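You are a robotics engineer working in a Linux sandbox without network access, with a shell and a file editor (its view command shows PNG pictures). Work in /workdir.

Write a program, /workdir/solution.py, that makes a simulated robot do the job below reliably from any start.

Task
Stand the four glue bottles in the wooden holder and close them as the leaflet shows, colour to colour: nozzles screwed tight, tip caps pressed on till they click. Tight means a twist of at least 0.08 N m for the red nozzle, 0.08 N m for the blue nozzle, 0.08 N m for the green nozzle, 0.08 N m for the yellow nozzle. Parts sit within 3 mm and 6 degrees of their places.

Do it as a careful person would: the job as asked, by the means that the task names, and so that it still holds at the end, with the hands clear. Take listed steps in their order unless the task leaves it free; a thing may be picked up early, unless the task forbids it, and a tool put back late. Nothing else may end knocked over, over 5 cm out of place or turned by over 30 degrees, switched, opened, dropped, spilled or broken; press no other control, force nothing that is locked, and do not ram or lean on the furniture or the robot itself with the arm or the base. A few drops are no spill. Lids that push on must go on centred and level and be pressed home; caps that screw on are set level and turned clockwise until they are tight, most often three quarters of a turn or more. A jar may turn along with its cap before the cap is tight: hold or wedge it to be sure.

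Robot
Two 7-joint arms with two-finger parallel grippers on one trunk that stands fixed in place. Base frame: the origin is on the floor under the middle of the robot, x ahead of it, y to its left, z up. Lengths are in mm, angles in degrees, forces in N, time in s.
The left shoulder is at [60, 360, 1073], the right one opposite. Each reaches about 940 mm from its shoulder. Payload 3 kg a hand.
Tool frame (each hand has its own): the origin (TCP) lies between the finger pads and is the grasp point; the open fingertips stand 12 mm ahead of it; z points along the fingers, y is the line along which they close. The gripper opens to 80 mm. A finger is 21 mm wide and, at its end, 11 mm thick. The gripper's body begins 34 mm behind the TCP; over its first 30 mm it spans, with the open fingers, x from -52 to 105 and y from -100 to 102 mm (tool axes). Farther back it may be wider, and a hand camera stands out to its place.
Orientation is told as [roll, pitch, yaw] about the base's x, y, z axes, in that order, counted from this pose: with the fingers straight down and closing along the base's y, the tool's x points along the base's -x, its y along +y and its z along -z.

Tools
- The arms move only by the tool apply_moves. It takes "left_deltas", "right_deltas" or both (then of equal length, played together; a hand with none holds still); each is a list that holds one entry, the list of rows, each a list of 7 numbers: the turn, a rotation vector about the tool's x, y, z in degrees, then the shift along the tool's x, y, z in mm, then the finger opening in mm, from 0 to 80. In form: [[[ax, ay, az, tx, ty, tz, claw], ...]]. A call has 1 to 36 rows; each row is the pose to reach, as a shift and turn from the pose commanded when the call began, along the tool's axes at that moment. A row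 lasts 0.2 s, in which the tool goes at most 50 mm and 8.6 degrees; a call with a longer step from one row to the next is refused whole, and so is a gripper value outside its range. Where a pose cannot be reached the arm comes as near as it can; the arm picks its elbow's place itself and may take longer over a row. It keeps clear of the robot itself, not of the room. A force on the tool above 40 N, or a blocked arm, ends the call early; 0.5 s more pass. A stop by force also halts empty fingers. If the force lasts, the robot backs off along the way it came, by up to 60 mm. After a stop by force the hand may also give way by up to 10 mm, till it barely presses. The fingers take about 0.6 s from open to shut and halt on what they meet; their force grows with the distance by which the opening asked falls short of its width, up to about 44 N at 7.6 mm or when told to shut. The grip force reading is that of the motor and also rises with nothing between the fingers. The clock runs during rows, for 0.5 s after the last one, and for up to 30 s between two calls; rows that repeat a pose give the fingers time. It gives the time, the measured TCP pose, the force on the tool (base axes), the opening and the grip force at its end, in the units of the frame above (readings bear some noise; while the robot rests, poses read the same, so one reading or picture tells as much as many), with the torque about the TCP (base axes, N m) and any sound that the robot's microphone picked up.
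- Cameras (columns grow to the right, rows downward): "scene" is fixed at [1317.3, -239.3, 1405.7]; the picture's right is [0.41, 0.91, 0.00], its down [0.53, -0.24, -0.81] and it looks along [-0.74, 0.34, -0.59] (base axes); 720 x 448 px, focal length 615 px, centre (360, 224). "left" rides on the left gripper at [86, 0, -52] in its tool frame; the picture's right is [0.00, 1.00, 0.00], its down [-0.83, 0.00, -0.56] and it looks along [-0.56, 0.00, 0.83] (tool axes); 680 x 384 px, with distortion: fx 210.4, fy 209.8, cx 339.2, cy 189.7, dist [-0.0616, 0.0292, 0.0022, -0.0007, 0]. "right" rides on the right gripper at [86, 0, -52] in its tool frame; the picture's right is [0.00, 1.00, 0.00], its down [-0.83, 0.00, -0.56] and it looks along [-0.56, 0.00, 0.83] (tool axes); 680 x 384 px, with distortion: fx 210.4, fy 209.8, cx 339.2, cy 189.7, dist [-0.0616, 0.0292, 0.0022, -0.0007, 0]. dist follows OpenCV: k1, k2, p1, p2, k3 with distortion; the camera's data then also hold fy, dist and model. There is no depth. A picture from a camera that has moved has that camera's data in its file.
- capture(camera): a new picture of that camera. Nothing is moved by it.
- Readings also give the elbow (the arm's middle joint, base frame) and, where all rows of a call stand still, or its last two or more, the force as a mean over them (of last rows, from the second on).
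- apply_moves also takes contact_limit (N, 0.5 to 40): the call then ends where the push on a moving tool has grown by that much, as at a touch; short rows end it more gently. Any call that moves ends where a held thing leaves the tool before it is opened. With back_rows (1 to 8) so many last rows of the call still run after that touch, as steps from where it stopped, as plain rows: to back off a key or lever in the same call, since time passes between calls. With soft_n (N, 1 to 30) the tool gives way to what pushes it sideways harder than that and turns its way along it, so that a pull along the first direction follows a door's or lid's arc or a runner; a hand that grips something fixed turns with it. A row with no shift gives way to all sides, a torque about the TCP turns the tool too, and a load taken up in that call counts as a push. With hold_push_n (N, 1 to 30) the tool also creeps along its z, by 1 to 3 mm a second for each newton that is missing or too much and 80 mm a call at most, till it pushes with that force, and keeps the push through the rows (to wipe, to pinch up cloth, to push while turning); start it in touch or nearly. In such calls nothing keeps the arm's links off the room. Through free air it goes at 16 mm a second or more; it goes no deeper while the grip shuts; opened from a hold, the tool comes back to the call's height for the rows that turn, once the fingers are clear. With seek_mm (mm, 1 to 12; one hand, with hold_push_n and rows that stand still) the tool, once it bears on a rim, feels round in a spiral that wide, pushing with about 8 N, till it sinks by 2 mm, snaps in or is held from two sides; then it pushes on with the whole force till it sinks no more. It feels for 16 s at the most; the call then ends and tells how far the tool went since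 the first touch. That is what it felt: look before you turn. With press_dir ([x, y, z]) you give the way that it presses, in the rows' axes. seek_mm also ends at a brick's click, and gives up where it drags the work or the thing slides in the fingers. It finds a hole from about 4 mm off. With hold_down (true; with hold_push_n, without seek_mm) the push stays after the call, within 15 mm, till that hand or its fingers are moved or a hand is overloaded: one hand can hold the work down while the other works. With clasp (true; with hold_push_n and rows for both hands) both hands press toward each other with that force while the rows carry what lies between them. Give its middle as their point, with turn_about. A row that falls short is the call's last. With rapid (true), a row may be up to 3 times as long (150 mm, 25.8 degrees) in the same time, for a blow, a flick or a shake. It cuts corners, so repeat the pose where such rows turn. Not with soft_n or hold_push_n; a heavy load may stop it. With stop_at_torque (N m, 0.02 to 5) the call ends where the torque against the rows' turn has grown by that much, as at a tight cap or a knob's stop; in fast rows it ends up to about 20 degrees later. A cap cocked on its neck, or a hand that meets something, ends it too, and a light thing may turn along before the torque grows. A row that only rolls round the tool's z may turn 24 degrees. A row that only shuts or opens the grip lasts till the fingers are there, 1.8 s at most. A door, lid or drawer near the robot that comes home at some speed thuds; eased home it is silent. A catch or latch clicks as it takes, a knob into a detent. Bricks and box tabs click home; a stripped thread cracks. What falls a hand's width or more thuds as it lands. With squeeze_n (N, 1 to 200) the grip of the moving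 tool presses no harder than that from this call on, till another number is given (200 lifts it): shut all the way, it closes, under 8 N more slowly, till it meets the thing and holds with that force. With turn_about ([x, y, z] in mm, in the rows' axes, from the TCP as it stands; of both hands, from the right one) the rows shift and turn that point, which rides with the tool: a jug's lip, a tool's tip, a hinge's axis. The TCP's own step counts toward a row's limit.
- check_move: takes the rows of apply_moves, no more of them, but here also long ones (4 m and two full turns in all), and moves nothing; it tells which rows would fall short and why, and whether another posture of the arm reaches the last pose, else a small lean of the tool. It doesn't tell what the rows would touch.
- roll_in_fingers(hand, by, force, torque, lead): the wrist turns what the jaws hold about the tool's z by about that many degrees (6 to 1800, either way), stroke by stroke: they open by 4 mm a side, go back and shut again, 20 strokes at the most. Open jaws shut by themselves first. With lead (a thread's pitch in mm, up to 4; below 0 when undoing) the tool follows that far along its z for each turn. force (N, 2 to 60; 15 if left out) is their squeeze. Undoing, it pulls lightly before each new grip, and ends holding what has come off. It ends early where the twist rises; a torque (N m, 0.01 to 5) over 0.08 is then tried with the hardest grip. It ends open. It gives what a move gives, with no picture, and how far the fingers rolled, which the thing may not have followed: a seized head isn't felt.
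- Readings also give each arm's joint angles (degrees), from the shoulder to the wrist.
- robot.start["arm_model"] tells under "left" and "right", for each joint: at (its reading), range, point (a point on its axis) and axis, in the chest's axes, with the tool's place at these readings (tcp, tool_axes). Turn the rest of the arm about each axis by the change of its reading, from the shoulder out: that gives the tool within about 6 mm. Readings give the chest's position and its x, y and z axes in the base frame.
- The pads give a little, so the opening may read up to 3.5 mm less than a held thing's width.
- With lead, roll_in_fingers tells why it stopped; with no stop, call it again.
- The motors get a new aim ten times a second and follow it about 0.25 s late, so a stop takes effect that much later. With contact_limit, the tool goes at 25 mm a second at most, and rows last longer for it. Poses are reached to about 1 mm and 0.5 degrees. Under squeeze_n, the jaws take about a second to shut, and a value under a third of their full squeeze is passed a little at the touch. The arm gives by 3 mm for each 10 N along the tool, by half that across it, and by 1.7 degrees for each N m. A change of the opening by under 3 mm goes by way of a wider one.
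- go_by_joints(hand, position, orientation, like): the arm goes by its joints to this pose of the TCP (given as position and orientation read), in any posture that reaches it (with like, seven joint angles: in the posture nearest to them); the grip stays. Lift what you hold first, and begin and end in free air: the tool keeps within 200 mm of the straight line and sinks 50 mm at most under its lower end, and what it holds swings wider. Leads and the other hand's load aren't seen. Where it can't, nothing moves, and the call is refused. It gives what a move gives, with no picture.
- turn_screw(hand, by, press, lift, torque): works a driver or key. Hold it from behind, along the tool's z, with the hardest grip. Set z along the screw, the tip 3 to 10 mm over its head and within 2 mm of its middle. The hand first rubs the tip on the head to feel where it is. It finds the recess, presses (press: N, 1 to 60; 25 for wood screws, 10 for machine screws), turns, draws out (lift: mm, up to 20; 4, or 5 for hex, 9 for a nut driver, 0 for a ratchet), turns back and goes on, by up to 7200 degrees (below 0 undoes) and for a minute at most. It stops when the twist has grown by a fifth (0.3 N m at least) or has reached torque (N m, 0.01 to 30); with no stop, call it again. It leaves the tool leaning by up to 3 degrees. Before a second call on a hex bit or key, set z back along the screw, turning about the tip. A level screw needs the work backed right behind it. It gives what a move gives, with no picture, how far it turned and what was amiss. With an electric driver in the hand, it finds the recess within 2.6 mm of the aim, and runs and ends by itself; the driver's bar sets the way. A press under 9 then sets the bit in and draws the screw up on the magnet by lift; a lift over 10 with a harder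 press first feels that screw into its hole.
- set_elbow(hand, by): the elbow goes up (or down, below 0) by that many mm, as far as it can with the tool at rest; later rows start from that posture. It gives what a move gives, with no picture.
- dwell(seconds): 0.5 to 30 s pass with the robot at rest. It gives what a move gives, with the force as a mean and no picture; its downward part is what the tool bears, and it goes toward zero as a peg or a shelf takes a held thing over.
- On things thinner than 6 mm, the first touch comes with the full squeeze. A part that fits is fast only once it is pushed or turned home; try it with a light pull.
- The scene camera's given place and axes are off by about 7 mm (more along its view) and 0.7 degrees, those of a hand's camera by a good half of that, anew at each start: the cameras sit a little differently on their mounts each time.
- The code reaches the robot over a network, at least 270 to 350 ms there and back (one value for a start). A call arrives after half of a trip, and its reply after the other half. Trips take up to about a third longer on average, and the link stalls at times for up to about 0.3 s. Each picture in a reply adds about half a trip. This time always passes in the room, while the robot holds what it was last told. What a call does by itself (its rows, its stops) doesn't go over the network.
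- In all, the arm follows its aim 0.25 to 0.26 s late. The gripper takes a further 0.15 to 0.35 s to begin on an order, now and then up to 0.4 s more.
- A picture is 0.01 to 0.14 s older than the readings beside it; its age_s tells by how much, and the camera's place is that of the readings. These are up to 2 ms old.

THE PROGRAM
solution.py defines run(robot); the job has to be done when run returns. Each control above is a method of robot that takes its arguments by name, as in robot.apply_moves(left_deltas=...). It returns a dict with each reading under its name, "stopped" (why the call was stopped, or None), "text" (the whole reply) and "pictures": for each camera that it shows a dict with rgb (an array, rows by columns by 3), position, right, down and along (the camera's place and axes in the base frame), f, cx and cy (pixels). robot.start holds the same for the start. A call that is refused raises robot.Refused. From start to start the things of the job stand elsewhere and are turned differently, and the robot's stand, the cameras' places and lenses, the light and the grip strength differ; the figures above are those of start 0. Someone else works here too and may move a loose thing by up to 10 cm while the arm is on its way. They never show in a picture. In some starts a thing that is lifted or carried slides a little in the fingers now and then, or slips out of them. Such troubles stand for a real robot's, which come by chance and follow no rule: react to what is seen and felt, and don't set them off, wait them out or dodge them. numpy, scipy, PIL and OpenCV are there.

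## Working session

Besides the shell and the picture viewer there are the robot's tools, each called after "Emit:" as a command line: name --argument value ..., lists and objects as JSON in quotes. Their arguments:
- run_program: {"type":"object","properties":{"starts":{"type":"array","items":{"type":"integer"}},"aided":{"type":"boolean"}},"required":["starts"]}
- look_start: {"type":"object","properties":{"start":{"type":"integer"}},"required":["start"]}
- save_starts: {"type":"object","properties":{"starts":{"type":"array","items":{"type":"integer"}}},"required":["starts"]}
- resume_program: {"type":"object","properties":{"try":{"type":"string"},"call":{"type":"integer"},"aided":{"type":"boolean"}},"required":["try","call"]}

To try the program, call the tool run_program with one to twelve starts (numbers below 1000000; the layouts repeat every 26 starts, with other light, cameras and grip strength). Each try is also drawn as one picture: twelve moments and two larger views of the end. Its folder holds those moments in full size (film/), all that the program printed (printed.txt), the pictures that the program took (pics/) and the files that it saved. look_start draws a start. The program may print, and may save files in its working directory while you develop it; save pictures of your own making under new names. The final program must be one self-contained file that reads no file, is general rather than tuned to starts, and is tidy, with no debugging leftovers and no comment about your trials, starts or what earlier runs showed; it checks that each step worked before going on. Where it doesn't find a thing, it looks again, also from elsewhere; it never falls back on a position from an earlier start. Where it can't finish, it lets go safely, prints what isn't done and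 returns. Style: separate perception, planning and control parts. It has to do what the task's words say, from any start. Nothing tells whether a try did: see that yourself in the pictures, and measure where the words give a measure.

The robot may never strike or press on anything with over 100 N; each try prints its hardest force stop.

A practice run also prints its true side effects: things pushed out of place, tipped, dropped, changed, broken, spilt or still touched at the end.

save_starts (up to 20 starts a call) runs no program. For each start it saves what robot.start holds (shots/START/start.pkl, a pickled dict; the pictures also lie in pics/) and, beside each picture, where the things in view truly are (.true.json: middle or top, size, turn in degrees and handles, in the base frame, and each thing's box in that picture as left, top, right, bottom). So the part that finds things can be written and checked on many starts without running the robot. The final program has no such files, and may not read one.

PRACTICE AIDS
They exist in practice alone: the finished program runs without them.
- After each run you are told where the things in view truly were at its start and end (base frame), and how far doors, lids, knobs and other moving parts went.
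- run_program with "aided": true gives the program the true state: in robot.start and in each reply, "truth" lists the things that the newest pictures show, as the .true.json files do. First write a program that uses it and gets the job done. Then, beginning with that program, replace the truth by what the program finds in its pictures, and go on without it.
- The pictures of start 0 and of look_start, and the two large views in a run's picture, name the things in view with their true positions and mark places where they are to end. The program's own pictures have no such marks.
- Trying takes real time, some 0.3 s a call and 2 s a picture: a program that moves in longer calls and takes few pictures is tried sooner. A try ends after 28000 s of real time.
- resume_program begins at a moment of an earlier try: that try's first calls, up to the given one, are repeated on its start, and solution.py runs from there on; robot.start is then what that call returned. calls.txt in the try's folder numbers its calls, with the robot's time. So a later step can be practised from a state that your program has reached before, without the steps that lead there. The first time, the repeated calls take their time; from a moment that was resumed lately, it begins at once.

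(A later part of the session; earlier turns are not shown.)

```bash
cd /workdir; cat src/a_base.py src/b_view.py src/c_edges.py
```

```text
"""Stands four glue bottles in their holder, screws on the nozzles and presses on the tip caps.

The file has five parts: sizes and geometry, perception, planning, control, and the job that joins them.
Lengths are in mm, angles in degrees, forces in N.
"""
import itertools
from contextlib import suppress
from dataclasses import dataclass, field
from functools import cached_property, lru_cache
from operator import itemgetter

import cv2
import numpy as np
from scipy.sparse.csgraph import connected_components
from scipy.spatial import ConvexHull
from scipy.spatial.distance import cdist
from scipy.spatial.transform import Rotation

# ======================================================================================================================
# Sizes and geometry
# ======================================================================================================================

HANDS = ("left", "right")
COLOURS = ("red", "blue", "green", "yellow")

# The holder's frame lies on the table under its middle: x along the pockets, the colour marks on the -y rail.
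HOLDER_SIZE = np.array([254.4, 85.0, 37.8])
HOLDER_PLATE = np.array([302.0, 85.0, 8.0])
POCKET_SIZE = np.array([32.4, 59.4])
POCKET_X = 64.0 * (np.arange(4) - 1.5)
MARK_Y = (-41.2, -31.2)

FINGERTIP = 12.0
UP = np.array([0.0, 0.0, 1.0])
TOOL_DOWN = np.diag([-1.0, 1.0, -1.0])
FIRST = itemgetter(0)


def turn(axis, degrees):
    return Rotation.from_euler(axis, degrees, degrees=True).as_matrix()


def wrap(angle, period=360.0):
    return (angle + period / 2) % period - period / 2


def heading(vector):
    return float(np.degrees(np.arctan2(vector[1], vector[0])))


def unit(vectors):
    return vectors / np.maximum(np.linalg.norm(vectors, axis=-1, keepdims=True), 1e-9)


def circle(radius, count):
    angles = np.linspace(0, 2 * np.pi, count, endpoint=False)
    return radius * np.c_[np.cos(angles), np.sin(angles), np.zeros(count)]


def ramp(values, zero, one):
    return np.clip((values - zero) / (one - zero), 0.0, 1.0)


@dataclass(frozen=True, eq=False)
class Frame:
    """A place and a set of axes."""
    p: np.ndarray
    R: np.ndarray

    @staticmethod
    def upright(x, y, z, yaw=0.0):
        return Frame(np.array([x, y, z], float), turn("z", yaw))

    @staticmethod
    def step(change):
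        """The frame of a shift (three numbers) and a rotation vector (three more)."""
        return Frame(np.array(change[:3], float), cv2.Rodrigues(np.radians(np.array(change[3:6], float)))[0])

    def __matmul__(self, other):
        return Frame(self.p + self.R @ other.p, self.R @ other.R)

    def __call__(self, points):
        return np.asarray(points, float) @ self.R.T + self.p

    @property
    def inverse(self):
        return Frame(-self.R.T @ self.p, self.R.T)

    @property
    def change(self):
        return np.r_[self.p, Rotation.from_matrix(self.R).as_rotvec(degrees=True)]

    @property
    def yaw(self):
        return heading(self.R[:, 0])

    @property
    def lean(self):
        """The angle between the frame's z and the vertical."""
        return float(np.degrees(np.arccos(np.clip(self.R[2, 2], -1.0, 1.0))))

    def shifted(self, by):
        return Frame(self.p + by, self.R)


@dataclass(frozen=True, eq=False)
class HandPose:
    """A tool pose with a level closing line: yaw about the vertical, then tilt about the closing line."""
    p: np.ndarray
    yaw: float
    tilt: float = 0.0

    @cached_property
    def frame(self):
        return Frame(np.asarray(self.p, float), turn("z", self.yaw) @ TOOL_DOWN @ turn("y", self.tilt))

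    @staticmethod
    def nearest(frame):
        yaw = heading(frame.R[:, 1]) - 90.0
        rest = (turn("z", yaw) @ TOOL_DOWN).T @ frame.R
        return HandPose(frame.p, yaw, float(np.degrees(np.arctan2(rest[0, 2], rest[2, 2]))))

    def shifted(self, by):
        return HandPose(self.p + by, self.yaw, self.tilt)

    def at_height(self, z):
        return self.shifted((z - self.p[2]) * UP)

    def towards(self, other, share):
        return HandPose(self.p + share * (other.p - self.p), self.yaw + share * (other.yaw - self.yaw),
                        self.tilt + share * (other.tilt - self.tilt))


@dataclass(frozen=True, eq=False)
class Solid:
    """A convex body: its corners, and the outward normals and offsets of its faces."""
    corners: np.ndarray
    normals: np.ndarray
    offsets: np.ndarray

    @staticmethod
    def around(corners):
        planes = np.unique(ConvexHull(corners).equations.round(3), axis=0)
        return Solid(np.array(corners, float), planes[:, :3], planes[:, 3])

    @staticmethod
    def box(low, high):
        return Solid.around(list(itertools.product(*zip(low, high))))

    def at(self, frame):
        normals = self.normals @ frame.R.T
        return Solid(frame(self.corners), normals, self.offsets - normals @ frame.p)

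    def down_to(self, level):
        """The solid together with all that lies under it."""
        return Solid.around(np.vstack([self.corners, self.corners * (1, 1, 0) + level * UP]))

    def distance(self, points):
        """How far the points are outside at the least; negative inside."""
        return ((self.normals @ points.T).T + self.offsets).max(-1)

    def hides(self, points, eye, margin):
        """Whether the solid, grown by the margin, holds each point or stands between it and the eye."""
        outside = points @ self.normals.T + self.offsets - margin
        rate = (eye - points) @ self.normals.T
        crossing = -outside / np.where(np.abs(rate) < 1e-9, 1e-9, rate)
        return (np.where(rate <= -1e-9, crossing, 0.0).max(1, initial=0.0)
                < np.where(rate > -1e-9, crossing, 1.0).min(1, initial=1.0))


def finger_solids(opening):
    """Convex pieces of the two fingers in the tool's frame."""
    sections = [(FINGERTIP, 9.0, 0.0, 11.0), (-6.0, 9.5, 0.0, 15.0), (-20.0, 10.5, 6.0, 23.0), (-36.0, 10.5, 0.0, 26.5)]
    rings = [np.array([(x, opening / 2 + y, z) for x in (-half, half) for y in (inner, outer)])
             for z, half, inner, outer in sections]
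    return [Solid.around(np.vstack(pair) * (1, side, 1)) for pair in zip(rings, rings[1:]) for side in (-1, 1)]

# ======================================================================================================================
# Perception: cameras and pictures
# ======================================================================================================================

# Hue, the hue distances at which membership is full and nil, and the saturations at which it is nil and full.
HUES = {"red": (0, 9, 15, 0.30, 0.42), "blue": (222, 15, 25, 0.26, 0.38), "green": (130, 28, 42, 0.16, 0.27),
        "yellow": (50, 9, 15, 0.32, 0.45), "wood": (25, 9, 15, 0.12, 0.22)}
# Mixes of red, green and blue that fall where a surface of that kind ends.
CHANNELS = {"red": (1.0, -1.0, 0.0), "blue": (-0.8, -0.2, 1.0), "green": (-0.9, 1.0, -0.1),
            "yellow": (0.2, 0.8, -1.0), "wood": (1.0, 0.0, -1.0), "dark": (-0.5, -0.35, -0.15),
            "any": (0.0, 0.0, 0.0)}


def white_balanced(rgb):
    """Scales red and blue so that the commonest near-grey of the brighter half becomes grey."""
    pixels = cv2.GaussianBlur(rgb, (0, 0), 1.0)[::4, ::4].reshape(-1, 3).astype(np.float32) + 1
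    brightness = pixels.mean(1)
    pixels = pixels[(brightness >= np.percentile(brightness, 40)) & (pixels.min(1) < 250)]
    tint, cast = np.log(pixels[:, [0, 2]] / pixels[:, [1]]), np.zeros(2)
    for spread in (0.2, 0.12, 0.08, 0.06):
        weight = np.exp(-((tint - cast) ** 2).sum(1) / (2 * spread ** 2))
        cast = np.clip(weight @ tint / (weight.sum() + 1e-9), -0.2, 0.2)
    return (rgb * np.exp([-cast[0], 0.0, -cast[1]]) / 255).astype(np.float32)


def packed(values, kind=np.uint8):
    """Values of at most 1 as an image of whole numbers, which takes little memory."""
    return (np.clip(values, -1.0, 1.0) * np.iinfo(kind).max).round().astype(kind)


def sample(image, uv, method=cv2.INTER_LINEAR):
    """The packed image's values at any array of pixel positions; zero outside."""
    flat = np.clip(uv.reshape(-1, 2), -9, 9999).astype(np.float32)
    count, width = len(flat), 1024
    grid = np.zeros((count // width + 1, width, 2), np.float32)
    grid.reshape(-1, 2)[:count] = flat
    values = cv2.remap(image, grid, None, method) / np.float32(np.iinfo(image.dtype).max)
    return values.reshape((-1,) + image.shape[2:])[:count].reshape(uv.shape[:-1] + image.shape[2:])


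class Mount:
    """Where a camera sits on its hand: the place that the robot gives for it, and the error of that place."""

    def __init__(self, picture, tool):
        axes = np.array([picture["right"], picture["down"], picture["along"]], float).T
        self.given = tool.inverse @ Frame(np.array(picture["position"], float), Rotation.from_matrix(axes).as_matrix())
        self.error = Frame.step(np.zeros(6))


class View:
    """One picture, with the pose and the opening of the hand that took it."""

    def __init__(self, picture, mount, tool, opening):
        self.mount, self.tool, self.opening = mount, tool, opening
        self.focal = np.array([picture["f"], picture.get("fy", picture["f"])], float)
        self.centre = np.array([picture["cx"], picture["cy"]], float) - 0.5
        self.distortion = np.array(picture.get("dist", np.zeros(5)), float)
        self.rgb = np.ascontiguousarray(picture["rgb"])

    @property
    def camera(self):
        return self.tool @ self.mount.given @ self.mount.error

    def project(self, points, camera=None):
        camera = camera or self.camera
        local = (points - camera.p) @ camera.R
        depth = np.maximum(local[..., 2], 1e-3)
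        x, y = np.clip(local[..., 0] / depth, -4, 4), np.clip(local[..., 1] / depth, -4, 4)
        k1, k2, p1, p2, k3 = self.distortion
        r2 = x * x + y * y
        radial = 1 + r2 * (k1 + r2 * (k2 + r2 * k3))
        bent = np.stack([x * radial + 2 * p1 * x * y + p2 * (r2 + 2 * x * x),
                         y * radial + 2 * p2 * x * y + p1 * (r2 + 2 * y * y)], -1)
        return bent * self.focal + self.centre

    def rays(self, uv):
        lens = np.array([[self.focal[0], 0, self.centre[0]], [0, self.focal[1], self.centre[1]], [0, 0, 1]])
        flat = cv2.undistortPointsIter(np.array(uv, float).reshape(-1, 1, 2), lens, self.distortion, None, None,
                                       (cv2.TERM_CRITERIA_COUNT, 20, 0)).reshape(-1, 2)
        return unit(np.c_[flat, np.ones(len(flat))] @ self.camera.R.T)

    def smoothed(self):
        return cv2.GaussianBlur(white_balanced(self.rgb), (0, 0), 0.6)

    @cached_property
    def colour(self):
        """For each colour, how much each pixel belongs to it; under "bright", how bright it is."""
        hue, saturation, value = cv2.split(cv2.cvtColor(self.smoothed(), cv2.COLOR_RGB2HSV))
        maps = {name: packed(ramp(np.abs(wrap(hue - middle)), nil, full) * ramp(saturation, pale, rich)
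                             * ramp(value, 0.04, 0.08)) for name, (middle, full, nil, pale, rich) in HUES.items()}
        return {**maps, "bright": packed(value)}

    @cached_property
    def slopes(self):
        smooth = self.smoothed()
        return [packed(cv2.Scharr(smooth, -1, dx, 1 - dx, scale=1 / 32), np.int16) for dx in (1, 0)]

    def blobs(self, colour, mask=255):
        """The middles of the patches of one colour."""
        _, _, stats, middles = cv2.connectedComponentsWithStats(((self.colour[colour] & mask) > 127).astype(np.uint8))
        return middles[1:][stats[1:, cv2.CC_STAT_AREA] >= 6]

    @cached_property
    def fingers(self):
        return [solid.at(self.tool) for solid in finger_solids(self.opening)]

    @cached_property
    def frame_mask(self):
        """Set but for the picture's border and the strip that the palm takes up."""
        palm = self.project(self.tool(np.linspace((21.0, -100.0, -34.0), (21.0, 100.0, -34.0), 21)))
        mask = np.zeros(self.rgb.shape[:2], np.uint8)
        mask[3:min(int(palm[:, 1].min()), len(mask) - 3), 3:-3] = 255
        return mask

    @cached_property
    def open_mask(self):
        """Set where the picture shows neither the palm nor the fingers and the shade close to them."""
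        return self.without(self.frame_mask, [solid.corners for solid in self.fingers])

    def without(self, mask, bodies):
        """The mask, cleared in and just round the outlines of these sets of points."""
        mask = mask.copy()
        for points in bodies:
            if ((points - self.camera.p) @ self.camera.R[:, 2]).min() > 5:
                outline = cv2.convexHull(self.project(points).round().astype(np.int32))
                cv2.fillConvexPoly(mask, outline, 0)
                cv2.polylines(mask, [outline], True, 0, 3)
        return mask

    def shows(self, points, solids=()):
        """Which of these points are in the picture, clear of the hand and not behind the solids."""
        shown = sample(self.open_mask, self.project(points)) > 0.99
        for solid in solids:
            shown[shown] = ~solid.hides(points[shown], self.camera.p, 0.8)
        return shown

# ======================================================================================================================
# Perception: fitting models to edges
# ======================================================================================================================

@dataclass
class Edges:
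    """Points on a model's edges, the edges' directions, the ways out of the surface, and the channel of each."""
    points: np.ndarray
    along: np.ndarray
    outward: np.ndarray
    channel: np.ndarray

    @staticmethod
    def of(points, along, outward, channel):
        points = np.asarray(points, float).reshape(-1, 3)
        return Edges(points, *(np.broadcast_to(np.asarray(v, float), points.shape) for v in (along, outward, channel)))

    @staticmethod
    def line(start, end, outward, channel, count):
        start, end = np.array(start, float), np.array(end, float)
        share = np.linspace(0.15, 0.85, count)[:, None]
        return Edges.of(start + share * (end - start), unit(end - start), outward, channel)

    @staticmethod
    def join(pieces):
        return Edges(*(np.vstack([getattr(piece, name) for piece in pieces])
                       for name in ("points", "along", "outward", "channel")))

    def __getitem__(self, chosen):
        return Edges(self.points[chosen], self.along[chosen], self.outward[chosen], self.channel[chosen])


@dataclass
class Trace:
    """Where the edges of a model were found in one picture."""
    view: View
    points: np.ndarray
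    found: np.ndarray
    normals: np.ndarray
    weights: np.ndarray
    sought: int

    def misses(self, frame, camera=None):
        """The distances in pixels, across the edges, between the model at this frame and what was found."""
        return ((self.view.project(frame(self.points), camera) - self.found) * self.normals).sum(1)


def trace_edges(view, model, frame, reach, solids=()):
    """Looks for each edge point of the model within reach (pixels) of where it is expected."""
    edges = model.edges(frame.inverse(view.camera.p))
    uv = view.project(frame(edges.points))
    spaced = np.unique(np.floor(uv / 2) @ (1.0, 1e4), return_index=True)[1]
    shown = spaced[view.shows(frame(edges.points[spaced]), solids)]
    edges, uv = edges[shown], uv[shown]
    along = unit(view.project(frame(edges.points + 0.05 * edges.along)) - uv)
    normals = along[:, ::-1] * (1, -1)
    outward = view.project(frame(edges.points + 0.05 * edges.outward)) - uv
    normals *= np.where((normals * outward).sum(1) < 0, -1, 1)[:, None]
    steps = np.arange(-reach - 0.5, reach + 0.51, 0.5)
    probes = uv[:, None] + steps[:, None] * normals[:, None]
    slope = sum(sample(image, probes, cv2.INTER_CUBIC) * normals[:, None, [k]] for k, image in enumerate(view.slopes))
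    response = np.where(edges.channel.any(1)[:, None], -(slope * edges.channel[:, None]).sum(2),
                        np.linalg.norm(slope, axis=2) * 0.6)
    before, middle, after = response[:, :-2], response[:, 1:-1], response[:, 2:]
    peaks = np.where((middle >= before) & (middle > after), middle, 0.0)
    rows = np.arange(len(uv))
    best = (peaks * np.exp(-0.5 * (steps[1:-1] / reach) ** 2)).argmax(1)
    a, b, c = before[rows, best], middle[rows, best], after[rows, best]
    offset = steps[1:-1][best] + 0.25 * (a - c) / np.minimum(a - 2 * b + c, -1e-9)
    weights = ramp(peaks[rows, best], 0.008, 0.035)
    good = weights > 0
    return Trace(view, edges.points[good], (uv + offset[:, None] * normals)[good], normals[good], weights[good],
                 len(uv))


def solve_robustly(misses, weights, spread, scale, start=None):
    """The parameters that make the misses small; spread is how far each parameter may be expected to stray."""
    values = np.zeros(len(spread)) if start is None else np.array(start, float)
    for _ in range(5):
        now = misses(values)
        slopes = np.stack([(misses(values + 0.01 * e) - now) / 0.01 for e in np.eye(len(values))], 1)
        trust = weights / (1 + (now / scale) ** 2) / 0.5 ** 2
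        stiffness = slopes.T @ (slopes * trust[:, None]) + np.diag(spread ** -2.0)
        values = values - np.linalg.solve(stiffness, slopes.T @ (trust * now) + values / spread ** 2)
    return values


@dataclass
class Fit:
    """A fitted pose, the number of its edge points in sight, and the share of them that agree with it."""
    frame: Frame
    sought: int
    agreement: float
    traces: list


def fit_model(model, frame, views, spread, solids=(), reaches=(4.0, 2.5, 1.5), pivot=None):
    """Moves the model onto its edges in the views. spread limits its shifts and turns along the pivot's axes."""
    spread, pivot = np.array(spread, float), pivot or frame
    free, local = spread > 0, pivot.inverse @ frame

    def placed(values):
        change = np.zeros(6)
        change[free] = values
        return pivot @ Frame.step(change) @ local

    def misses(values):
        moved = placed(values)
        return np.concatenate([trace.misses(moved) for trace in traces])

    values = np.zeros(free.sum())
    for reach in reaches:
        traces = [trace_edges(view, model, placed(values), reach, solids) for view in views]
        weights = np.concatenate([trace.weights for trace in traces])
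        values = solve_robustly(misses, weights, spread[free], 0.3 * reach, values)
    sought = sum(trace.sought for trace in traces)
    return Fit(placed(values), sought, float((np.abs(misses(values)) < 0.8).sum() / max(sought, 12)), traces)
```

```bash
cd /workdir; cat src/d_holder.py src/e_shapes.py src/f_search.py
```

```text
# ======================================================================================================================
# Perception: the holder, and the cameras' mounts
# ======================================================================================================================

@dataclass
class Holder:
    frame: Frame
    order: tuple

    @property
    def table(self):
        return float(self.frame.p[2])

    def pocket(self, colour):
        """The frame of a bottle that stands in the pocket of this colour."""
        return self.frame @ Frame.upright(POCKET_X[self.order.index(colour)], 0.0, HOLDER_PLATE[2], 90.0)

    def mark(self, colour):
        """The corners of the colour mark beside a pocket."""
        xs = POCKET_X[self.order.index(colour)] + POCKET_SIZE[0] * np.array([-0.5, 0.5])
        return self.frame(list(itertools.product(xs, MARK_Y, HOLDER_SIZE[2:])))

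    @property
    def solids(self):
        return [Solid.box(size * (-0.5, -0.5, 0), size * (0.5, 0.5, 1)).at(self.frame)
                for size in (HOLDER_SIZE, HOLDER_PLATE)]

    def edges(self, eye):
        """The edges of the pockets' mouths and of the colour marks, and the top's outline against the table."""
        (length, width, top), (short, long) = HOLDER_SIZE * (0.5, 0.5, 1), POCKET_SIZE / 2
        pieces = []
        for x, colour in zip(POCKET_X, self.order):
            pieces.append(Edges.line((x - short, long, top), (x + short, long, top), (0, 1, 0), CHANNELS["dark"], 5))
            for side in (-1, 1):
                at = x + side * short
                pieces.append(Edges.line((at, -long, top), (at, long, top), (side, 0, 0), CHANNELS["dark"], 8))
                pieces.append(Edges.line((at, MARK_Y[0], top), (at, MARK_Y[1], top), (side, 0, 0), CHANNELS[colour], 2))
            pieces.append(Edges.line((x - short, MARK_Y[1], top), (x + short, MARK_Y[1], top), (0, 1, 0),
                                     CHANNELS[colour], 4))
        for x in (POCKET_X[:-1] + POCKET_X[1:]) / 2:
            for side in (-1, 1):
                if side * eye[1] < width - 10:
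                    pieces.append(Edges.line((x - short, side * width, top), (x + short, side * width, top),
                                             (0, side, 0), CHANNELS["wood"], 5))
        return Edges.join(pieces)


def holder_guesses(view):
    """Poses (x, y, z, yaw) that put two of the holder's marks on two coloured patches of the picture."""
    patches = [(colour, uv) for colour in COLOURS for uv in view.blobs(colour)]
    if len(patches) < 2:
        return np.zeros((0, 4))
    rays = view.rays([uv for _, uv in patches])
    names = np.array([colour for colour, _ in patches])[rays[:, 2] < -0.25]
    rays = rays[rays[:, 2] < -0.25]
    spread = rays[:, :2] / -rays[:, 2:]
    first, second = np.nonzero(names[:, None] != names)
    gap = spread[second] - spread[first]
    guesses = []
    for i, j in ((0, 3), (0, 2), (1, 3)):
        drop = (POCKET_X[j] - POCKET_X[i]) / np.maximum(np.linalg.norm(gap, axis=1), 1e-6)
        along = unit(gap)
        middle = (view.camera.p[:2] + drop[:, None] * spread[first] - POCKET_X[i] * along
                  - np.mean(MARK_Y) * along[:, ::-1] * (-1, 1))
        guesses.append(np.c_[middle, view.camera.p[2] - drop - HOLDER_SIZE[2],
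                             np.degrees(np.arctan2(along[:, 1], along[:, 0]))])
    guesses = np.vstack(guesses)
    return guesses[(np.abs(guesses[:, 2] - 750) < 150) & (np.linalg.norm(guesses[:, :2], axis=1) < 1100)]


def spot_holder(view):
    """The likeliest holder in one picture, as a fit, or None."""
    guesses = holder_guesses(view)
    if not len(guesses):
        return None
    cos, sin = (f(np.radians(guesses[:, 3:])) for f in (np.cos, np.sin))

    def read(image, xs, ys):
        x, y = (grid.ravel() for grid in np.meshgrid(xs, ys, indexing="ij"))
        points = np.stack([cos * x - sin * y, sin * x + cos * y, 0 * cos * x + HOLDER_SIZE[2]], -1)
        return sample(image, view.project(points + guesses[:, None, :3]))

    walls, rail = POCKET_X[:-1] + 32, [np.mean(MARK_Y)]
    marks = np.stack([read(view.colour[colour], (POCKET_X[:, None] + (-9, 0, 9)).ravel(), rail)
                      .reshape(-1, 4, 3).mean(2) for colour in COLOURS], 2)
    orders = np.array(list(itertools.permutations(range(4))))
    match = marks[:, np.arange(4), orders].mean(2)
    wood = np.c_[read(view.colour["wood"], walls, (-36, -15, 15)), read(view.colour["wood"], POCKET_X, [36])].mean(1)
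    value = view.colour["bright"]
    hollow = ramp(read(value, POCKET_X, (-15, 15)).mean(1) / (read(value, walls, (-15, 15)).mean(1) + 1e-3), 1.0, 0.6)
    score = match.max(1) * wood * (0.3 + 0.7 * hollow)
    best = None
    for k in np.argsort(-score)[:3]:
        if score[k] > 0.12:
            holder = Holder(Frame.upright(*guesses[k]), tuple(COLOURS[c] for c in orders[match[k].argmax()]))
            fit = fit_model(holder, holder.frame, [view], (30, 30, 30, 0.3, 0.3, 10), (), (7.0, 5.0, 3.0, 2.0, 1.5))
            if fit.agreement > 0.45 and (best is None or fit.agreement > best[1].agreement):
                best = Holder(fit.frame, holder.order), fit
    return best


def calibrate(views):
    """Finds the holder, if it shows, together with the cameras' true mounts, from pictures at different hand poses."""
    spotted = [found for found in map(spot_holder, views) if found]
    if not spotted:
        return None
    holder = max(spotted, key=lambda found: found[1].agreement)[0]
    middle = np.median([found.frame.p for found, _ in spotted], axis=0)
    holder = Holder(Frame.upright(*middle, holder.frame.yaw), holder.order)
    traces = [fit.traces[0] for found, fit in spotted if np.linalg.norm(found.frame.p - middle) < 40]
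    mounts = list(dict.fromkeys(view.mount for view in views))
    spread = np.r_[30.0, 30.0, 30.0, 5.0, np.tile([4.0, 4.0, 4.0, 0.5, 0.5, 0.5], len(mounts))]
    origin = holder.frame

    def unpack(values):
        for mount, change in zip(mounts, values[4:].reshape(-1, 6)):
            mount.error = Frame.step(change)
        return origin @ Frame.upright(*values[:4])

    def misses(values):
        frame = unpack(values)
        return np.concatenate([trace.misses(frame) for trace in traces])

    values = None
    for scale, reach in ((4.0, 0), (1.0, 2.5), (0.6, 1.5), (0.4, 0)):
        values = solve_robustly(misses, np.concatenate([trace.weights for trace in traces]), spread, scale, values)
        holder = Holder(unpack(values), holder.order)
        if reach:
            traces = [trace_edges(view, holder, holder.frame, reach) for view in views]
    return holder



# ======================================================================================================================
# Perception: the shapes of the parts
# ======================================================================================================================

class Shape:
    """A part as a mesh of rings round its z axis, from the foot up, with some faces painted in its colour."""

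    def __init__(self, kind, levels, spacing, painted, pieces):
        self.kind = kind
        coarse = np.array([np.c_[outline, np.full(len(outline), z)] for z, outline in levels])
        self.size = np.ptp(coarse, axis=(0, 1))
        self.solids = [Solid.around(coarse[list(piece), ::2].reshape(-1, 3)) for piece in pieces]
        rings = [coarse[0] * (1e-3, 1e-3, 1), coarse[0]]
        for low, high in zip(coarse, coarse[1:]):
            rings += list(np.linspace(low, high, int(np.linalg.norm(high - low, axis=1).mean() / spacing) + 2)[1:])
        rings = np.array(rings + [coarse[-1] * (1e-3, 1e-3, 1)])
        beside = np.roll(rings, -1, axis=1)
        across = np.cross(beside[1:] - rings[:-1], rings[1:] - beside[:-1]).reshape(-1, 3)
        self.middles = (rings[:-1] + rings[1:] + beside[:-1] + beside[1:]).reshape(-1, 3) / 4
        self.normals, self.areas = unit(across), np.linalg.norm(across, axis=1) / 2
        self.paint = painted(self.middles)
        self.middle = self.middles[self.paint].mean(0)
        self.end_for_end = Frame(2 * self.middle[2] * UP, turn("x", 180))
        faces = np.arange(len(self.areas)).reshape(-1, rings.shape[1])
        starts = np.vstack([rings[1:-1].reshape(-1, 3), beside[:-1].reshape(-1, 3)])
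        ends = np.vstack([beside[1:-1].reshape(-1, 3), beside[1:].reshape(-1, 3)])
        self.seams, self.seam_ways = (starts + ends) / 2, unit(ends - starts)
        self.seam_faces = (np.r_[faces[:-1].ravel(), faces.ravel()],
                           np.r_[faces[1:].ravel(), np.roll(faces, -1, axis=1).ravel()])

    def edges(self, eye, colour):
        """The outline and the borders of the paint, as seen from the eye."""
        facing = (unit(eye - self.middles) * self.normals).sum(1)
        first, second = self.seam_faces
        outline = (facing[first] > 0) != (facing[second] > 0)
        border = (np.minimum(facing[first], facing[second]) > 0.2) & (self.paint[first] != self.paint[second])
        inner = np.where(np.where(outline, facing[first] > 0, self.paint[first]), first, second)
        outward = np.where(outline[:, None], self.normals[first] + self.normals[second],
                           self.seams - self.middles[inner])
        edges = Edges(self.seams, self.seam_ways, unit(outward), self.paint[inner, None] * np.array(CHANNELS[colour]))
        edges = edges[outline | border]
        for solid in self.solids:
            edges = edges[~solid.hides(edges.points, eye, -0.5)]
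        return edges

    @cached_property
    def template(self):
        """Points, normals and kinds: 0 on the paint, 1 on the bare surface, 2 just off the paint's outline."""
        chance = np.random.default_rng(0)
        chosen = [chance.choice(np.nonzero(group)[0], count, p=self.areas[group] / self.areas[group].sum())
                  for group, count in ((self.paint, 70), (~self.paint, 30)) if group.any()]
        faces = np.concatenate(chosen)
        ways = unit(chance.normal(size=(70, 3)))
        paint = self.middles[self.paint]
        halo = paint[(ways @ paint.T).argmax(1)] + 4.0 * ways
        return (np.vstack([self.middles[faces], halo]), np.vstack([self.normals[faces], ways]),
                np.r_[~self.paint[faces], np.full(len(halo), 2)])


def round_shape(kind, profile, painted_up_to, pieces):
    levels = [(z, circle(radius, 32)[:, :2]) for z, radius in profile]
    return Shape(kind, levels, 3.0, lambda points: points[:, 2] <= painted_up_to, pieces)


def bottle_shape():
    half, power = np.array([28.5, 14.8]), 4.45
    label, panel, band = (20.0, 10.0, 62.1), (16.6, 15.0, 30.7), (29.0, 66.2, 77.8)
    xs = np.r_[half[0] * np.cos(np.radians([0, 2, 8, 17, 28, 40, 52])) ** (2 / power), label[0], panel[0], 11.5, 5.5]
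    quarter = np.c_[xs, half[1] * np.maximum(1 - (xs / half[0]) ** power, 0) ** (1 / power)]
    side = np.vstack([quarter, (0.0, half[1]), quarter[:0:-1] * (-1, 1)])
    body = np.vstack([side, -side])
    neck = unit(body / half)
    levels = [(0.0, body * (1 - 4.0 / half)), (1.2, body * (1 - 1.2 / half))]
    levels += [(z, body) for z in (4.0, label[1], *panel[1:], label[2], *band[1:], 81.0)]
    levels += [(81.0 + 9.3 * np.sin(a), np.cos(a) * body + (1 - np.cos(a)) * 12.4 * neck) for a in np.radians([30, 60, 90])]
    levels += [(94.6, 12.4 * neck), (94.7, 10.2 * neck), (106.0, 10.2 * neck)]

    def painted(points):
        x, z = np.abs(points[:, 0]), points[:, 2]
        within = [(x < reach) & (z > low) & (z < high) for reach, low, high in (label, panel, band)]
        return within[0] & ~within[1] | within[2]

    return Shape("bottle", levels, 7.0, painted, [(0, 2, 9, 11, 12), (14, 15)])


BOTTLE = bottle_shape()
NOZZLE = round_shape("nozzle", [(0.0, 14.35), (14.45, 14.3), (14.46, 5.2), (22.0, 5.05), (34.0, 1.7)], 14.46,
                     [(0, 1), (2, 3, 4)])
CAP = round_shape("tip cap", [(0.0, 8.25), (14.0, 8.05), (22.4, 6.6), (24.7, 3.9)], 25.0, [(0, 1, 2, 3)])
SHAPES = (BOTTLE, NOZZLE, CAP)

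# How each shape can lie when it has fallen over, as turns from upright.
FALLEN = {BOTTLE: (("x", 90), ("y", 90), ("x", 65), ("x", 110)), NOZZLE: (("y", 90), ("y", 123)),
          CAP: (("y", 90), ("y", 180))}
# Heights of a part's foot over the foot of what it goes on: at the first touch of a miss, set on, and home.
RIM = {BOTTLE: 30.0, NOZZLE: 106.0, CAP: 34.0}
SET = {BOTTLE: 0.0, NOZZLE: 102.0, CAP: 16.0}
HOME = {BOTTLE: 0.0, NOZZLE: 96.0, CAP: 15.0}
THREAD_LEAD = 3.0
NECK_WIDTH = 22.0


def resting(shape, axes, level):
    """The frame of the shape with these axes that just touches the level."""
    return Frame((level - (shape.seams @ axes.T)[:, 2].min()) * UP, axes)


@dataclass(eq=False)
class Part:
    """One of the things to put together: where it is, if that is known, and how the work on it has gone."""
    shape: Shape
    colour: str
    frame: Frame = None
    last_place: np.ndarray = None
    placed: bool = False
    done: bool = False
    setbacks: int = 0
    vain_searches: int = 0
    failed_grasps: list = field(default_factory=list)

    def __str__(self):
        return f"{self.colour} {self.shape.kind}"

    def edges(self, eye):
        return self.shape.edges(eye, self.colour)

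    @property
    def solids(self):
        return [solid.at(self.frame) for solid in self.shape.solids] if self.frame else []

    @property
    def stage(self):
        """The number of parts under it in a finished bottle."""
        return SHAPES.index(self.shape)

    @property
    def fallen(self):
        return self.frame is not None and self.frame.lean > 12

    @property
    def on_edge(self):
        """Whether it is a bottle that lies on a narrow side."""
        return self.shape is BOTTLE and abs(self.frame.R[2, 0]) > 0.7

    def forget(self, place=None):
        """Notes that the part is no longer where it was; it was last at this place, if one is given."""
        self.last_place = self.frame.p if place is None else place
        self.frame, self.placed, self.done = None, False, False


# ======================================================================================================================
# Perception: searching for a part
# ======================================================================================================================

def likeness(part, places, axes, masks, solids):
    """For each pose of the part, how well its colour fills its own paint and stays off the rest.

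    masks holds the views, each with the pixels that count in it.
    """
    points, normals, kinds = part.shape.template
    world = places[:, None] + points @ axes.transpose(0, 2, 1)
    normals = normals @ axes.transpose(0, 2, 1)
    middles = world[:, kinds == 0].mean(1)
    total, weight = np.zeros(len(places)), np.zeros(len(places))
    for view, mask in masks.items():
        sight = view.camera.p - middles
        facing = (normals @ unit(sight)[:, :, None])[..., 0]
        share = np.where(kinds == 2, 0.7 * (np.abs(facing) < 0.3), np.maximum(facing, 0.0))
        uv = view.project(world)
        seen = share * sample(mask, uv)
        coloured = seen * sample(view.colour[part.colour], uv)
        on, off = (coloured[:, group].sum(1) / (seen[:, group].sum(1) + 1e-6) for group in (kinds == 0, kinds > 0))
        trust = (seen.sum(1) / share.sum(1)) ** 2 * np.minimum(1.0, 250.0 / np.linalg.norm(sight, axis=1)) ** 2
        trust *= view.shows(middles, solids)
        total, weight = total + trust * (on - off), weight + trust
    return total / (weight + 0.1)


def candidates(part, height, masks):
    """Points at this height that the views show in the part's colour."""
    spots = [np.zeros((0, 3))]
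    for view, mask in masks.items():
        patches = view.blobs(part.colour, mask)
        if len(patches):
            rays = view.rays(patches)
            rays = rays[rays[:, 2] < -0.3]
            spots.append(view.camera.p + rays * ((height - view.camera.p[2]) / rays[:, 2:]))
    spots = np.vstack(spots)
    return spots[np.unique(np.floor(spots[:, :2] / 6), axis=0, return_index=True)[1]]


def best_apart(shape, middles, axes, scores, count):
    """The numbers of the best poses, leaving out each that is much like a better one."""
    broad = (axes[:, :, None, 0] * axes[:, None, :, 0]).reshape(-1, 9) * (shape is BOTTLE)
    marks = np.c_[middles / shape.size[0] * 2, 1.5 * axes[:, :, 2], 1.5 * broad]
    chosen, left = [], np.argsort(-scores)
    while len(left) and len(chosen) < count:
        chosen.append(left[0])
        left = left[np.linalg.norm(marks[left] - marks[left[0]], axis=1) > 1]
    return np.array(chosen)


def search(part, rests, masks, solids, near, radius):
    """The likeliest few poses of the part round a place, each with its likeness.

    It sets out from the given ways to rest. A single one is kept to; from several, the pose may stray every way.
    """
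    shape, chance, loose = part.shape, np.random.default_rng(0), len(rests) > 1
    spins = turn("z", np.arange(0.0, 360.0 if loose else 180.0, 30.0 if loose or shape is BOTTLE else 180.0)[:, None])
    seeds = [(spot, spin @ rest.R) for rest in rests for spot in candidates(part, rest(shape.middle)[2], masks)
             if np.linalg.norm((spot - near)[:2]) < radius for spin in spins]
    if not seeds:
        return []
    middles, axes = map(np.array, zip(*seeds))
    shifts, turns = np.array([1, 1, 0.5 * loose]) * shape.size[0] / 6, np.array([0.7 * loose, 0.7 * loose, 1]) * 15.0
    for keep, spread in ((20, 1.0), (12, 0.8), (8, 0.5), (6, 0.3), (5, 0.15), (5, 0.0)):
        places = middles - axes @ shape.middle
        scores = likeness(part, places, axes, masks, solids)
        scores -= np.min([solid.distance(middles) for solid in solids], axis=0) < 3
        best = best_apart(shape, middles, axes, scores, keep)
        found = [(Frame(places[k], axes[k]), float(scores[k])) for k in best]
        parents = np.repeat(best, 16 + 24 * loose)
        strays = spread * chance.normal(size=(2, len(parents), 3))
        middles = np.vstack([middles[best], middles[parents] + shifts * strays[0]])
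        axes = np.vstack([axes[best], Rotation.from_rotvec(turns * strays[1], degrees=True).as_matrix() @ axes[parents]])
    return found
```

```bash
cd /workdir; cat src/g_room.py src/h_kin.py
```

```text
# ======================================================================================================================
# Perception: whatever else stands on the table
# ======================================================================================================================

BOARD_HEIGHT = 400.0


def textured_points(views):
    """Points in space, from features that two pictures show alike."""
    sift, found = cv2.SIFT_create(1500, contrastThreshold=0.02), []
    for view in views:
        grey = cv2.cvtColor(view.rgb, cv2.COLOR_RGB2GRAY)
        keys, descriptors = sift.detectAndCompute(grey, view.open_mask)
        if len(keys) > 1:
            found.append((view.camera.p, view.rays([key.pt for key in keys]), descriptors))
    points = [np.zeros((0, 3))]
    for (eye, rays, descriptors), (other_eye, other_rays, other_descriptors) in itertools.combinations(found, 2):
        pairs = np.array([(best.queryIdx, best.trainIdx) for best, second
                          in cv2.BFMatcher().knnMatch(descriptors, other_descriptors, k=2)
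                          if best.distance < 0.8 * second.distance], int).reshape(-1, 2)
        a, b = rays[pairs[:, 0]], other_rays[pairs[:, 1]]
        across = np.cross(a, b)
        sine = np.linalg.norm(across, axis=1) + 1e-9
        reach, other_reach = ((np.cross(other_eye - eye, ray) * across).sum(1) / sine ** 2 for ray in (b, a))
        gap = np.abs(across @ (other_eye - eye)) / sine
        good = (sine > 0.15) & (np.minimum(reach, other_reach) > 60) & (gap < 0.003 * (reach + other_reach))
        points.append((eye + reach[:, None] * a)[good])
    return np.vstack(points)


def standing_boards(points, table):
    """Solids under the flat, upright or leaning things that many of the points lie on, such as the leaflet."""
    chance, boards = np.random.default_rng(0), []
    points = points[(points[:, 2] > table + 20) & (points[:, 2] < table + BOARD_HEIGHT)]
    while len(points) >= 40:
        corners = points[chance.integers(len(points), size=(600, 3))]
        normals = unit(np.cross(corners[:, 1] - corners[:, 0], corners[:, 2] - corners[:, 0]))
        near = np.abs(normals @ points.T - (normals * corners[:, 0]).sum(1)[:, None]) < 4.0
        near = near[(near.sum(1) * (np.abs(normals[:, 2]) < 0.8) * normals.any(1)).argmax()]
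        if near.sum() < 40:
            break
        middle = points[near].mean(0)
        normal = np.linalg.svd(points[near] - middle, full_matrices=False)[2][2]
        along = unit(np.cross(normal, UP))
        slope = np.cross(along, normal)
        ends = np.percentile((points[near] - middle) @ along, (1, 99)) + (-120.0, 120.0)
        levels = (table, table + BOARD_HEIGHT)
        board = Solid.around([middle + end * along + (level - middle[2]) / slope[2] * slope + side * normal
                              for end in ends for level in levels for side in (-3.0, 3.0)]).down_to(table)
        if np.ptp(np.percentile(points[near] @ along, (10, 90))) > 1.5 * BOTTLE.size[0]:
            boards.append(board)
            near |= board.distance(points) < 15
        points = points[~near]
    return boards


def low_heaps(points, table):
    """Solids round the clusters of points that lie a little over the table."""
    points = points[(points[:, 2] > table + 7) & (points[:, 2] < table + 40)]
    count, labels = connected_components(cdist(points, points) < 30)
    heaps = []
    for cluster in (points[labels == label] for label in range(count)):
        if len(cluster) >= 4 and np.ptp(cluster, axis=0).max() > 15:
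            top = (cluster[:, None] + circle(14.0, 8)).reshape(-1, 3) * (1, 1, 0) + (np.median(cluster[:, 2]) + 3) * UP
            heaps.append(Solid.around(np.vstack([top, top * (1, 1, 0) + table * UP])))
    return heaps


# ======================================================================================================================
# Perception: what is known of the whole scene
# ======================================================================================================================

CLEARLY_SEEN = 0.55
SURELY_SEEN = 0.75


class Scene:
    """The holder, the twelve parts and the things that only have to be kept clear of."""

    def __init__(self, holder, views):
        self.holder, self.table = holder, holder.table
        self.parts = {(shape, colour): Part(shape, colour) for shape in SHAPES for colour in holder.order}
        self.boards, self.heaps = [], []
        for part in self.parts.values():
            self.find(part, views, holder.frame.p, 480.0)
        self.standing_room = [part.frame.p for part in self.parts.values() if part.frame]
        points = textured_points(views)
        self.unexplained = points[np.linalg.norm(points - holder.frame.p, axis=1) < 700]
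        self.map_surroundings()

    def map_surroundings(self):
        """Makes boards and heaps of the points in space that belong to none of the known things."""
        for solid in self.solids():
            self.unexplained = self.unexplained[solid.distance(self.unexplained) > 12]
        points = self.unexplained
        self.boards = standing_boards(points, self.table)
        for board in self.boards:
            points = points[board.distance(points) > 15]
        self.heaps = low_heaps(points, self.table)

    def solids(self, *without):
        """The holder and the parts whose places are known."""
        return self.holder.solids + [solid for part in self.parts.values() if part not in without for solid in part.solids]

    @property
    def known_table(self):
        """A solid over the part of the table that things have been seen to stand on."""
        places = [*self.standing_room, *self.holder.solids[1].corners, *(heap.corners.mean(0) for heap in self.heaps)]
        return Solid.around([(x, y, self.table + z) for x, y, _ in places for z in (-BOARD_HEIGHT, BOARD_HEIGHT)])

    def on_table(self, seat):
        return seat.p[2] < self.table + 1

    def base(self, part):
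        """The part that this one goes on; None for a bottle."""
        return None if part.shape is BOTTLE else self.parts[SHAPES[part.stage - 1], part.colour]

    def seat(self, part, heights):
        """The part's frame at one of the heights RIM, SET or HOME over what it goes on."""
        under = self.base(part).frame if self.base(part) else self.holder.pocket(part.colour)
        return Frame.upright(*under((0.0, 0.0, heights[part.shape])), under.yaw)

    def home(self, part):
        """The part's frame when the job is done."""
        height = sum(HOME[shape] for shape in SHAPES[:part.stage + 1])
        return self.holder.pocket(part.colour).shifted(height * UP)

    def refit(self, part, frame, views, shift, rise=0.0, lean=0.0):
        """Fits the part to the views; shift and rise (mm) and lean (degrees) are how far it may be from the frame."""
        spread = (shift, shift, rise, lean, lean, 2 * shift * (part.shape is BOTTLE or frame.lean > 5))
        pivot = Frame.upright(*frame(part.shape.middle))
        return fit_model(part, frame, views, spread, self.solids(part), (6.0, 4.0, 2.5, 1.5), pivot)

    def masks(self, part, views):
        """For each view, the pixels that do not show some other known thing of the part's colour."""
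        painted = [other.frame(other.shape.middles[other.shape.paint]) for other in self.parts.values()
                   if other is not part and other.colour == part.colour and other.frame]
        return {view: view.without(view.open_mask, [self.holder.mark(part.colour), *painted]) for view in views}

    def best_pose(self, part, views, near, radius, fallen=False):
        """Searches the views for the part round a place. Gives how clearly it shows, and its frame or None.

        It is taken to stand on the table; if it may have fallen, also to lie there or to have landed on the holder.
        """
        anyhow = [resting(part.shape, turn(*how), self.table + height)
                  for how in (("x", 0), *FALLEN[part.shape]) for height in (0.0, HOLDER_SIZE[2])]
        best, masks = (CLEARLY_SEEN, None), self.masks(part, views)
        for rests, play in [(anyhow[:1], 0.0)] + fallen * [(anyhow, 6.0)]:
            for frame, score in search(part, rests, masks, self.solids(part) + self.boards, near, radius):
                if score > 0.2 and best[0] < SURELY_SEEN:
                    either_way = play and part.shape is not BOTTLE
                    for guess in (frame, frame @ part.shape.end_for_end) if either_way else (frame,):
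                        fit = self.refit(part, guess, views, 4.0, play, 2 * play)
                        best = max(best, (fit.agreement + 0.25 * score - 0.01 * play, fit.frame), key=FIRST)
        return best

    def find(self, part, views, near, radius, fallen=False):
        """Notes where the part is, if the views show it clearly round this place."""
        _, frame = self.best_pose(part, views, near, radius, fallen)
        part.frame = frame or part.frame
        return frame is not None

    def find_on_seat(self, part, views):
        """Whether a part whose place is not known sits where it belongs."""
        if self.base(part) is None or self.base(part).done:
            part.frame = self.seat(part, SET)
            part.placed = self.is_seated(part, views) and (part.shape is CAP or self.looks_like(part, views) > 0.2)
            part.frame = part.frame if part.placed else None
        return part.placed

    def is_seated(self, part, views):
        """Measures a part on its seat, and tells whether it is there."""
        outlined = self.measure_stack(part, views)
        return self.covers_spout(part, views) if part.shape is CAP else outlined

    def covers_spout(self, cap, views):
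        """Whether the nozzle's white spout is hidden under the cap's colour."""
        nozzle = self.base(cap)
        spout = nozzle.frame(np.outer(np.linspace(20.0, 30.0, 11), UP))
        shown = [(view, spout[view.shows(spout, self.solids(cap, nozzle))]) for view in views]
        colour = np.concatenate([sample(view.colour[cap.colour], view.project(points)) for view, points in shown])
        return len(colour) > 3 and colour.mean() > 0.5

    def looks_like(self, part, views):
        return likeness(part, part.frame.p[None], part.frame.R[None], self.masks(part, views), self.solids(part))[0]

    def confirm(self, part, view):
        """Whether the part is about where it was. If it has not moved, the old and the new measure count alike."""
        fit = self.refit(part, part.frame, [view], 4.0)
        if fit.agreement > 0.45:
            change = (part.frame.inverse @ fit.frame).change
            part.frame = part.frame @ Frame.step(change / 2) if np.linalg.norm(change[:3]) < 2.5 else fit.frame
        return fit.agreement > 0.45

    def measure_seat(self, part, view):
        """Where the part is to be set, measured afresh in the view; None if what it goes on does not show there."""
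        if self.base(part):
            return self.seat(part, SET) if self.measure_stack(self.base(part), [view]) else None
        parts = [solid for other in self.parts.values() for solid in other.solids]
        fit = fit_model(self.holder, self.holder.frame, [view], (0.7, 0.7, 0, 0, 0, 0.2), parts, (2.5, 1.5))
        return Holder(fit.frame, self.holder.order).pocket(part.colour) if fit.agreement > 0.3 else None

    def measure_stack(self, part, views):
        """Measures a part on its seat together with those under it. Tells whether it is there."""
        base = self.base(part)
        if base:
            proud = self.proud(part)
            self.measure_stack(base, views)
            part.frame = self.seat(part, HOME).shifted(proud * UP)
        fit = self.refit(part, part.frame, views, 0.5 if base else 1.2, 3.0 if base else 0.0)
        if fit.agreement > 0.4:
            part.frame = fit.frame
        return fit.agreement > 0.4

    def proud(self, part):
        """How far the part stands over its home."""
        return float(part.frame.p[2] - self.seat(part, HOME).p[2])

    def follow_moved(self, views, measured):
        """Looks for the loose parts, besides the one just measured, that the views show to be gone."""
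        for part in self.parts.values():
            if part.frame and not part.placed and part is not measured:
                points, solids = part.frame(part.shape.template[0][:70]), self.solids(part)
                showing = [view for view in views if np.linalg.norm(part.frame.p - view.camera.p) < 330
                           and view.shows(points, solids).mean() > 0.7]
                faded = showing and self.looks_like(part, showing) < 0.1
                if (faded or len(showing) > 1) and self.refit(part, part.frame, showing, 1.0).agreement < 0.4:
                    found = self.find(part, views, part.frame.p, 160.0, fallen=len(views) > 1)
                    if faded and not found:
                        part.forget()

    def check_stacks(self, views):
        """Forgets the places of a bottle and the parts on it if the views show that it has left its pocket."""
        for colour in self.holder.order:
            stack = [self.parts[shape, colour] for shape in SHAPES if self.parts[shape, colour].placed]
            fit = self.refit(stack[0], stack[0].frame, views, 1.2) if stack else None
            if fit and fit.sought > 150 and fit.agreement < 0.3:
                for part in stack:
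                    part.forget()

    def in_hand(self, part, held, view):
        """The part's frame in the tool's, measured in the view; None if it does not show between the fingers.

        One picture tells little of the distance, so the part is first taken to have only slid downward, if at all.
        """
        pivot, large = Frame.upright(*view.tool.p, HandPose.nearest(view.tool).yaw), part.shape is BOTTLE
        slid = [(0, 0, -drop, 0, 0, 0) for drop in (0, 5, 10)], (0, 0.5, 3, 0.3 * large, 3 * large, 0.5 * large)
        swung = [(ahead, 0, -drop, 0, pitch, 0) for ahead in (0, -7, 7) for drop in (0, 7, -5, 14)
                 for pitch in (0, -15, 15, -30, 30)], (3, 0.5, 3, 0.3, 5, 0.5)
        for (changes, spread), least in ((slid, 0.44 if large else 0.35), (swung, 0.55)):
            best = (least, None)
            for change in changes:
                guess = pivot @ Frame.step(change) @ pivot.inverse @ view.tool @ held
                fit = fit_model(part, guess, [view], spread, (), (6.0, 4.0, 2.5, 1.5), pivot)
                best = max(best, (fit.agreement - 0.01 * abs(change[2]), fit.frame), key=FIRST)
                if best[0] > 0.65:
                    break
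            if best[1]:
                return view.tool.inverse @ best[1]
        return None

# ======================================================================================================================
# Planning: what an arm can reach
# ======================================================================================================================

WRIST_RADIUS = 54.0
WRIST_LENGTH = 207.0
WRIST_OFFSET = 88.0
ARM_LENGTH = 725.0


class Chain:
    """An arm's kinematics, from the model that the robot gives."""

    def __init__(self, model, chest):
        self.zero = np.array(model["at"], float)
        self.limits = np.array(model["range"], float)
        self.points = chest(model["point"])
        self.axes = unit(np.array(model["axis"], float) @ chest.R.T)
        self.tool = chest @ Frame(np.array(model["tcp"], float),
                                  Rotation.from_matrix(np.array(model["tool_axes"], float).T).as_matrix())
        self.shoulder = self.points[0]
        self.sense = float(np.sign(self.shoulder[1] - chest.p[1]))

    def forward(self, joints):
        """The tool's frame, and a point on each joint's axis with the axis."""
        p, R, axes, points = np.zeros(3), np.eye(3), [], []
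        for axis, point, angle in zip(self.axes, self.points, np.radians(joints - self.zero)):
            axes.append(R @ axis)
            points.append(p + R @ point)
            R = R @ cv2.Rodrigues(axis * angle)[0]
            p = points[-1] - R @ point
        return Frame(p, R) @ self.tool, np.array(points), np.array(axes)

    def azimuth(self, point):
        return heading(point - self.shoulder)

    def wound(self, pose, wrist=None):
        """The same pose, its yaw counted as the last joint would wind to it (or has wound, at that angle)."""
        middle = self.azimuth(pose.p) + self.sense * (self.limits[6].mean() if wrist is None else wrist)
        return HandPose(pose.p, middle + wrap(pose.yaw - middle), pose.tilt)

    def may_reach(self, pose):
        """A quick test that rules out the poses that are plainly too far away."""
        way = pose.frame((0.0, 0.0, -WRIST_LENGTH)) - self.shoulder
        return np.hypot(np.linalg.norm(way[:2]) - WRIST_OFFSET, way[2]) < ARM_LENGTH

    def solve(self, pose):
        """The joints of the elbow-up posture at this pose, or None where it is out of reach."""
        if not self.may_reach(pose):
            return None
        azimuth = self.azimuth(pose.frame((0.0, 0.0, -WRIST_LENGTH)))
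        joints = np.array([-self.sense * azimuth, 25.0, 0.0, 105.0, 0.0, 50.0,
                           self.sense * (self.wound(pose).yaw - azimuth)])
        scale, goal = np.array([1, 1, 1, 5, 5, 5.0]), pose.frame
        for _ in range(25):
            tool, points, axes = self.forward(joints)
            error = np.r_[goal.p - tool.p, np.degrees(cv2.Rodrigues(goal.R @ tool.R.T)[0].ravel())] * scale
            if np.linalg.norm(error) < 0.5:
                return joints
            jacobian = np.vstack([np.radians(np.cross(axes, tool.p - points)).T, axes.T])
            jacobian = np.delete(jacobian * scale[:, None], 2, axis=1)
            step = np.linalg.solve(jacobian.T @ jacobian + 0.05 * np.eye(6), jacobian.T @ error)
            joints = joints + np.insert(step * min(1.0, 25 / np.abs(step).max()), 2, 0.0)
        return None

    def spare(self, joints):
        """Degrees to spare before a joint's limit, a stretched elbow or a straight wrist; negative if none."""
        if joints is None:
            return -90.0
        return float(min((joints - self.limits[:, 0]).min() - 8, (self.limits[:, 1] - joints).min() - 8,
                         joints[3] - 34, joints[5] - 2))

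    def ease(self, pose):
        return self.spare(self.solve(pose))

    def wrist(self, joints):
        """The middles of balls of WRIST_RADIUS that hold the wrist and the forearm, and the rim of the wrist's end."""
        tool, points, _ = self.forward(joints)
        bulge = unit(np.cross(points[5] - tool.p, tool.R[:, 2]))
        forearm = np.linspace(points[5], points[3], 6)[1:4]
        end = Frame(points[5] + 133.0 * bulge, np.c_[tool.R[:, 2], np.cross(bulge, tool.R[:, 2]), bulge])
        return (np.vstack([points[5] + np.outer((-15, 30, 75), bulge), forearm, forearm[0] + 60 * bulge]),
                end(circle(48.0, 20)))

    def nearest_easy(self, pose):
        """The pose, drawn towards the shoulder as far as it takes to be within easy reach."""
        inward = unit((self.shoulder - pose.p) * (1, 1, 0))
        for distance in range(0, 240, 20):
            if self.ease(pose.shifted(distance * inward)) > 12:
                return pose.shifted(distance * inward)
        return None

    @property
    def rest(self):
        """High in front of the own shoulder, out of the other arm's way."""
        return HandPose(self.shoulder + (250.0, 0.0, 330.0), 0.0)


# Wrist angle, tilt, height over the table, and offset of the hand from the spot, along its view and along the holder.
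SURVEY = ((80, 15, 230, 0, -70), (35, -12, 175, -50, 40), (-10, 20, 270, -30, 0), (-85, 0, 200, -20, 80),
          (-130, 25, 175, 30, 0), (-170, 5, 220, -20, -70))


def survey_poses(chain, holder):
    """Hand poses from which the holder and the table round it are seen from all sides."""
    for wrist, tilt, height, ahead, along in SURVEY:
        yaw = chain.azimuth(holder.frame.p) + chain.sense * wrist
        spot = holder.frame((along, 0.0, height)) + turn("z", yaw)[:, 0] * ahead
        pose = chain.nearest_easy(HandPose(spot, yaw, tilt))
        if pose:
            yield pose
```

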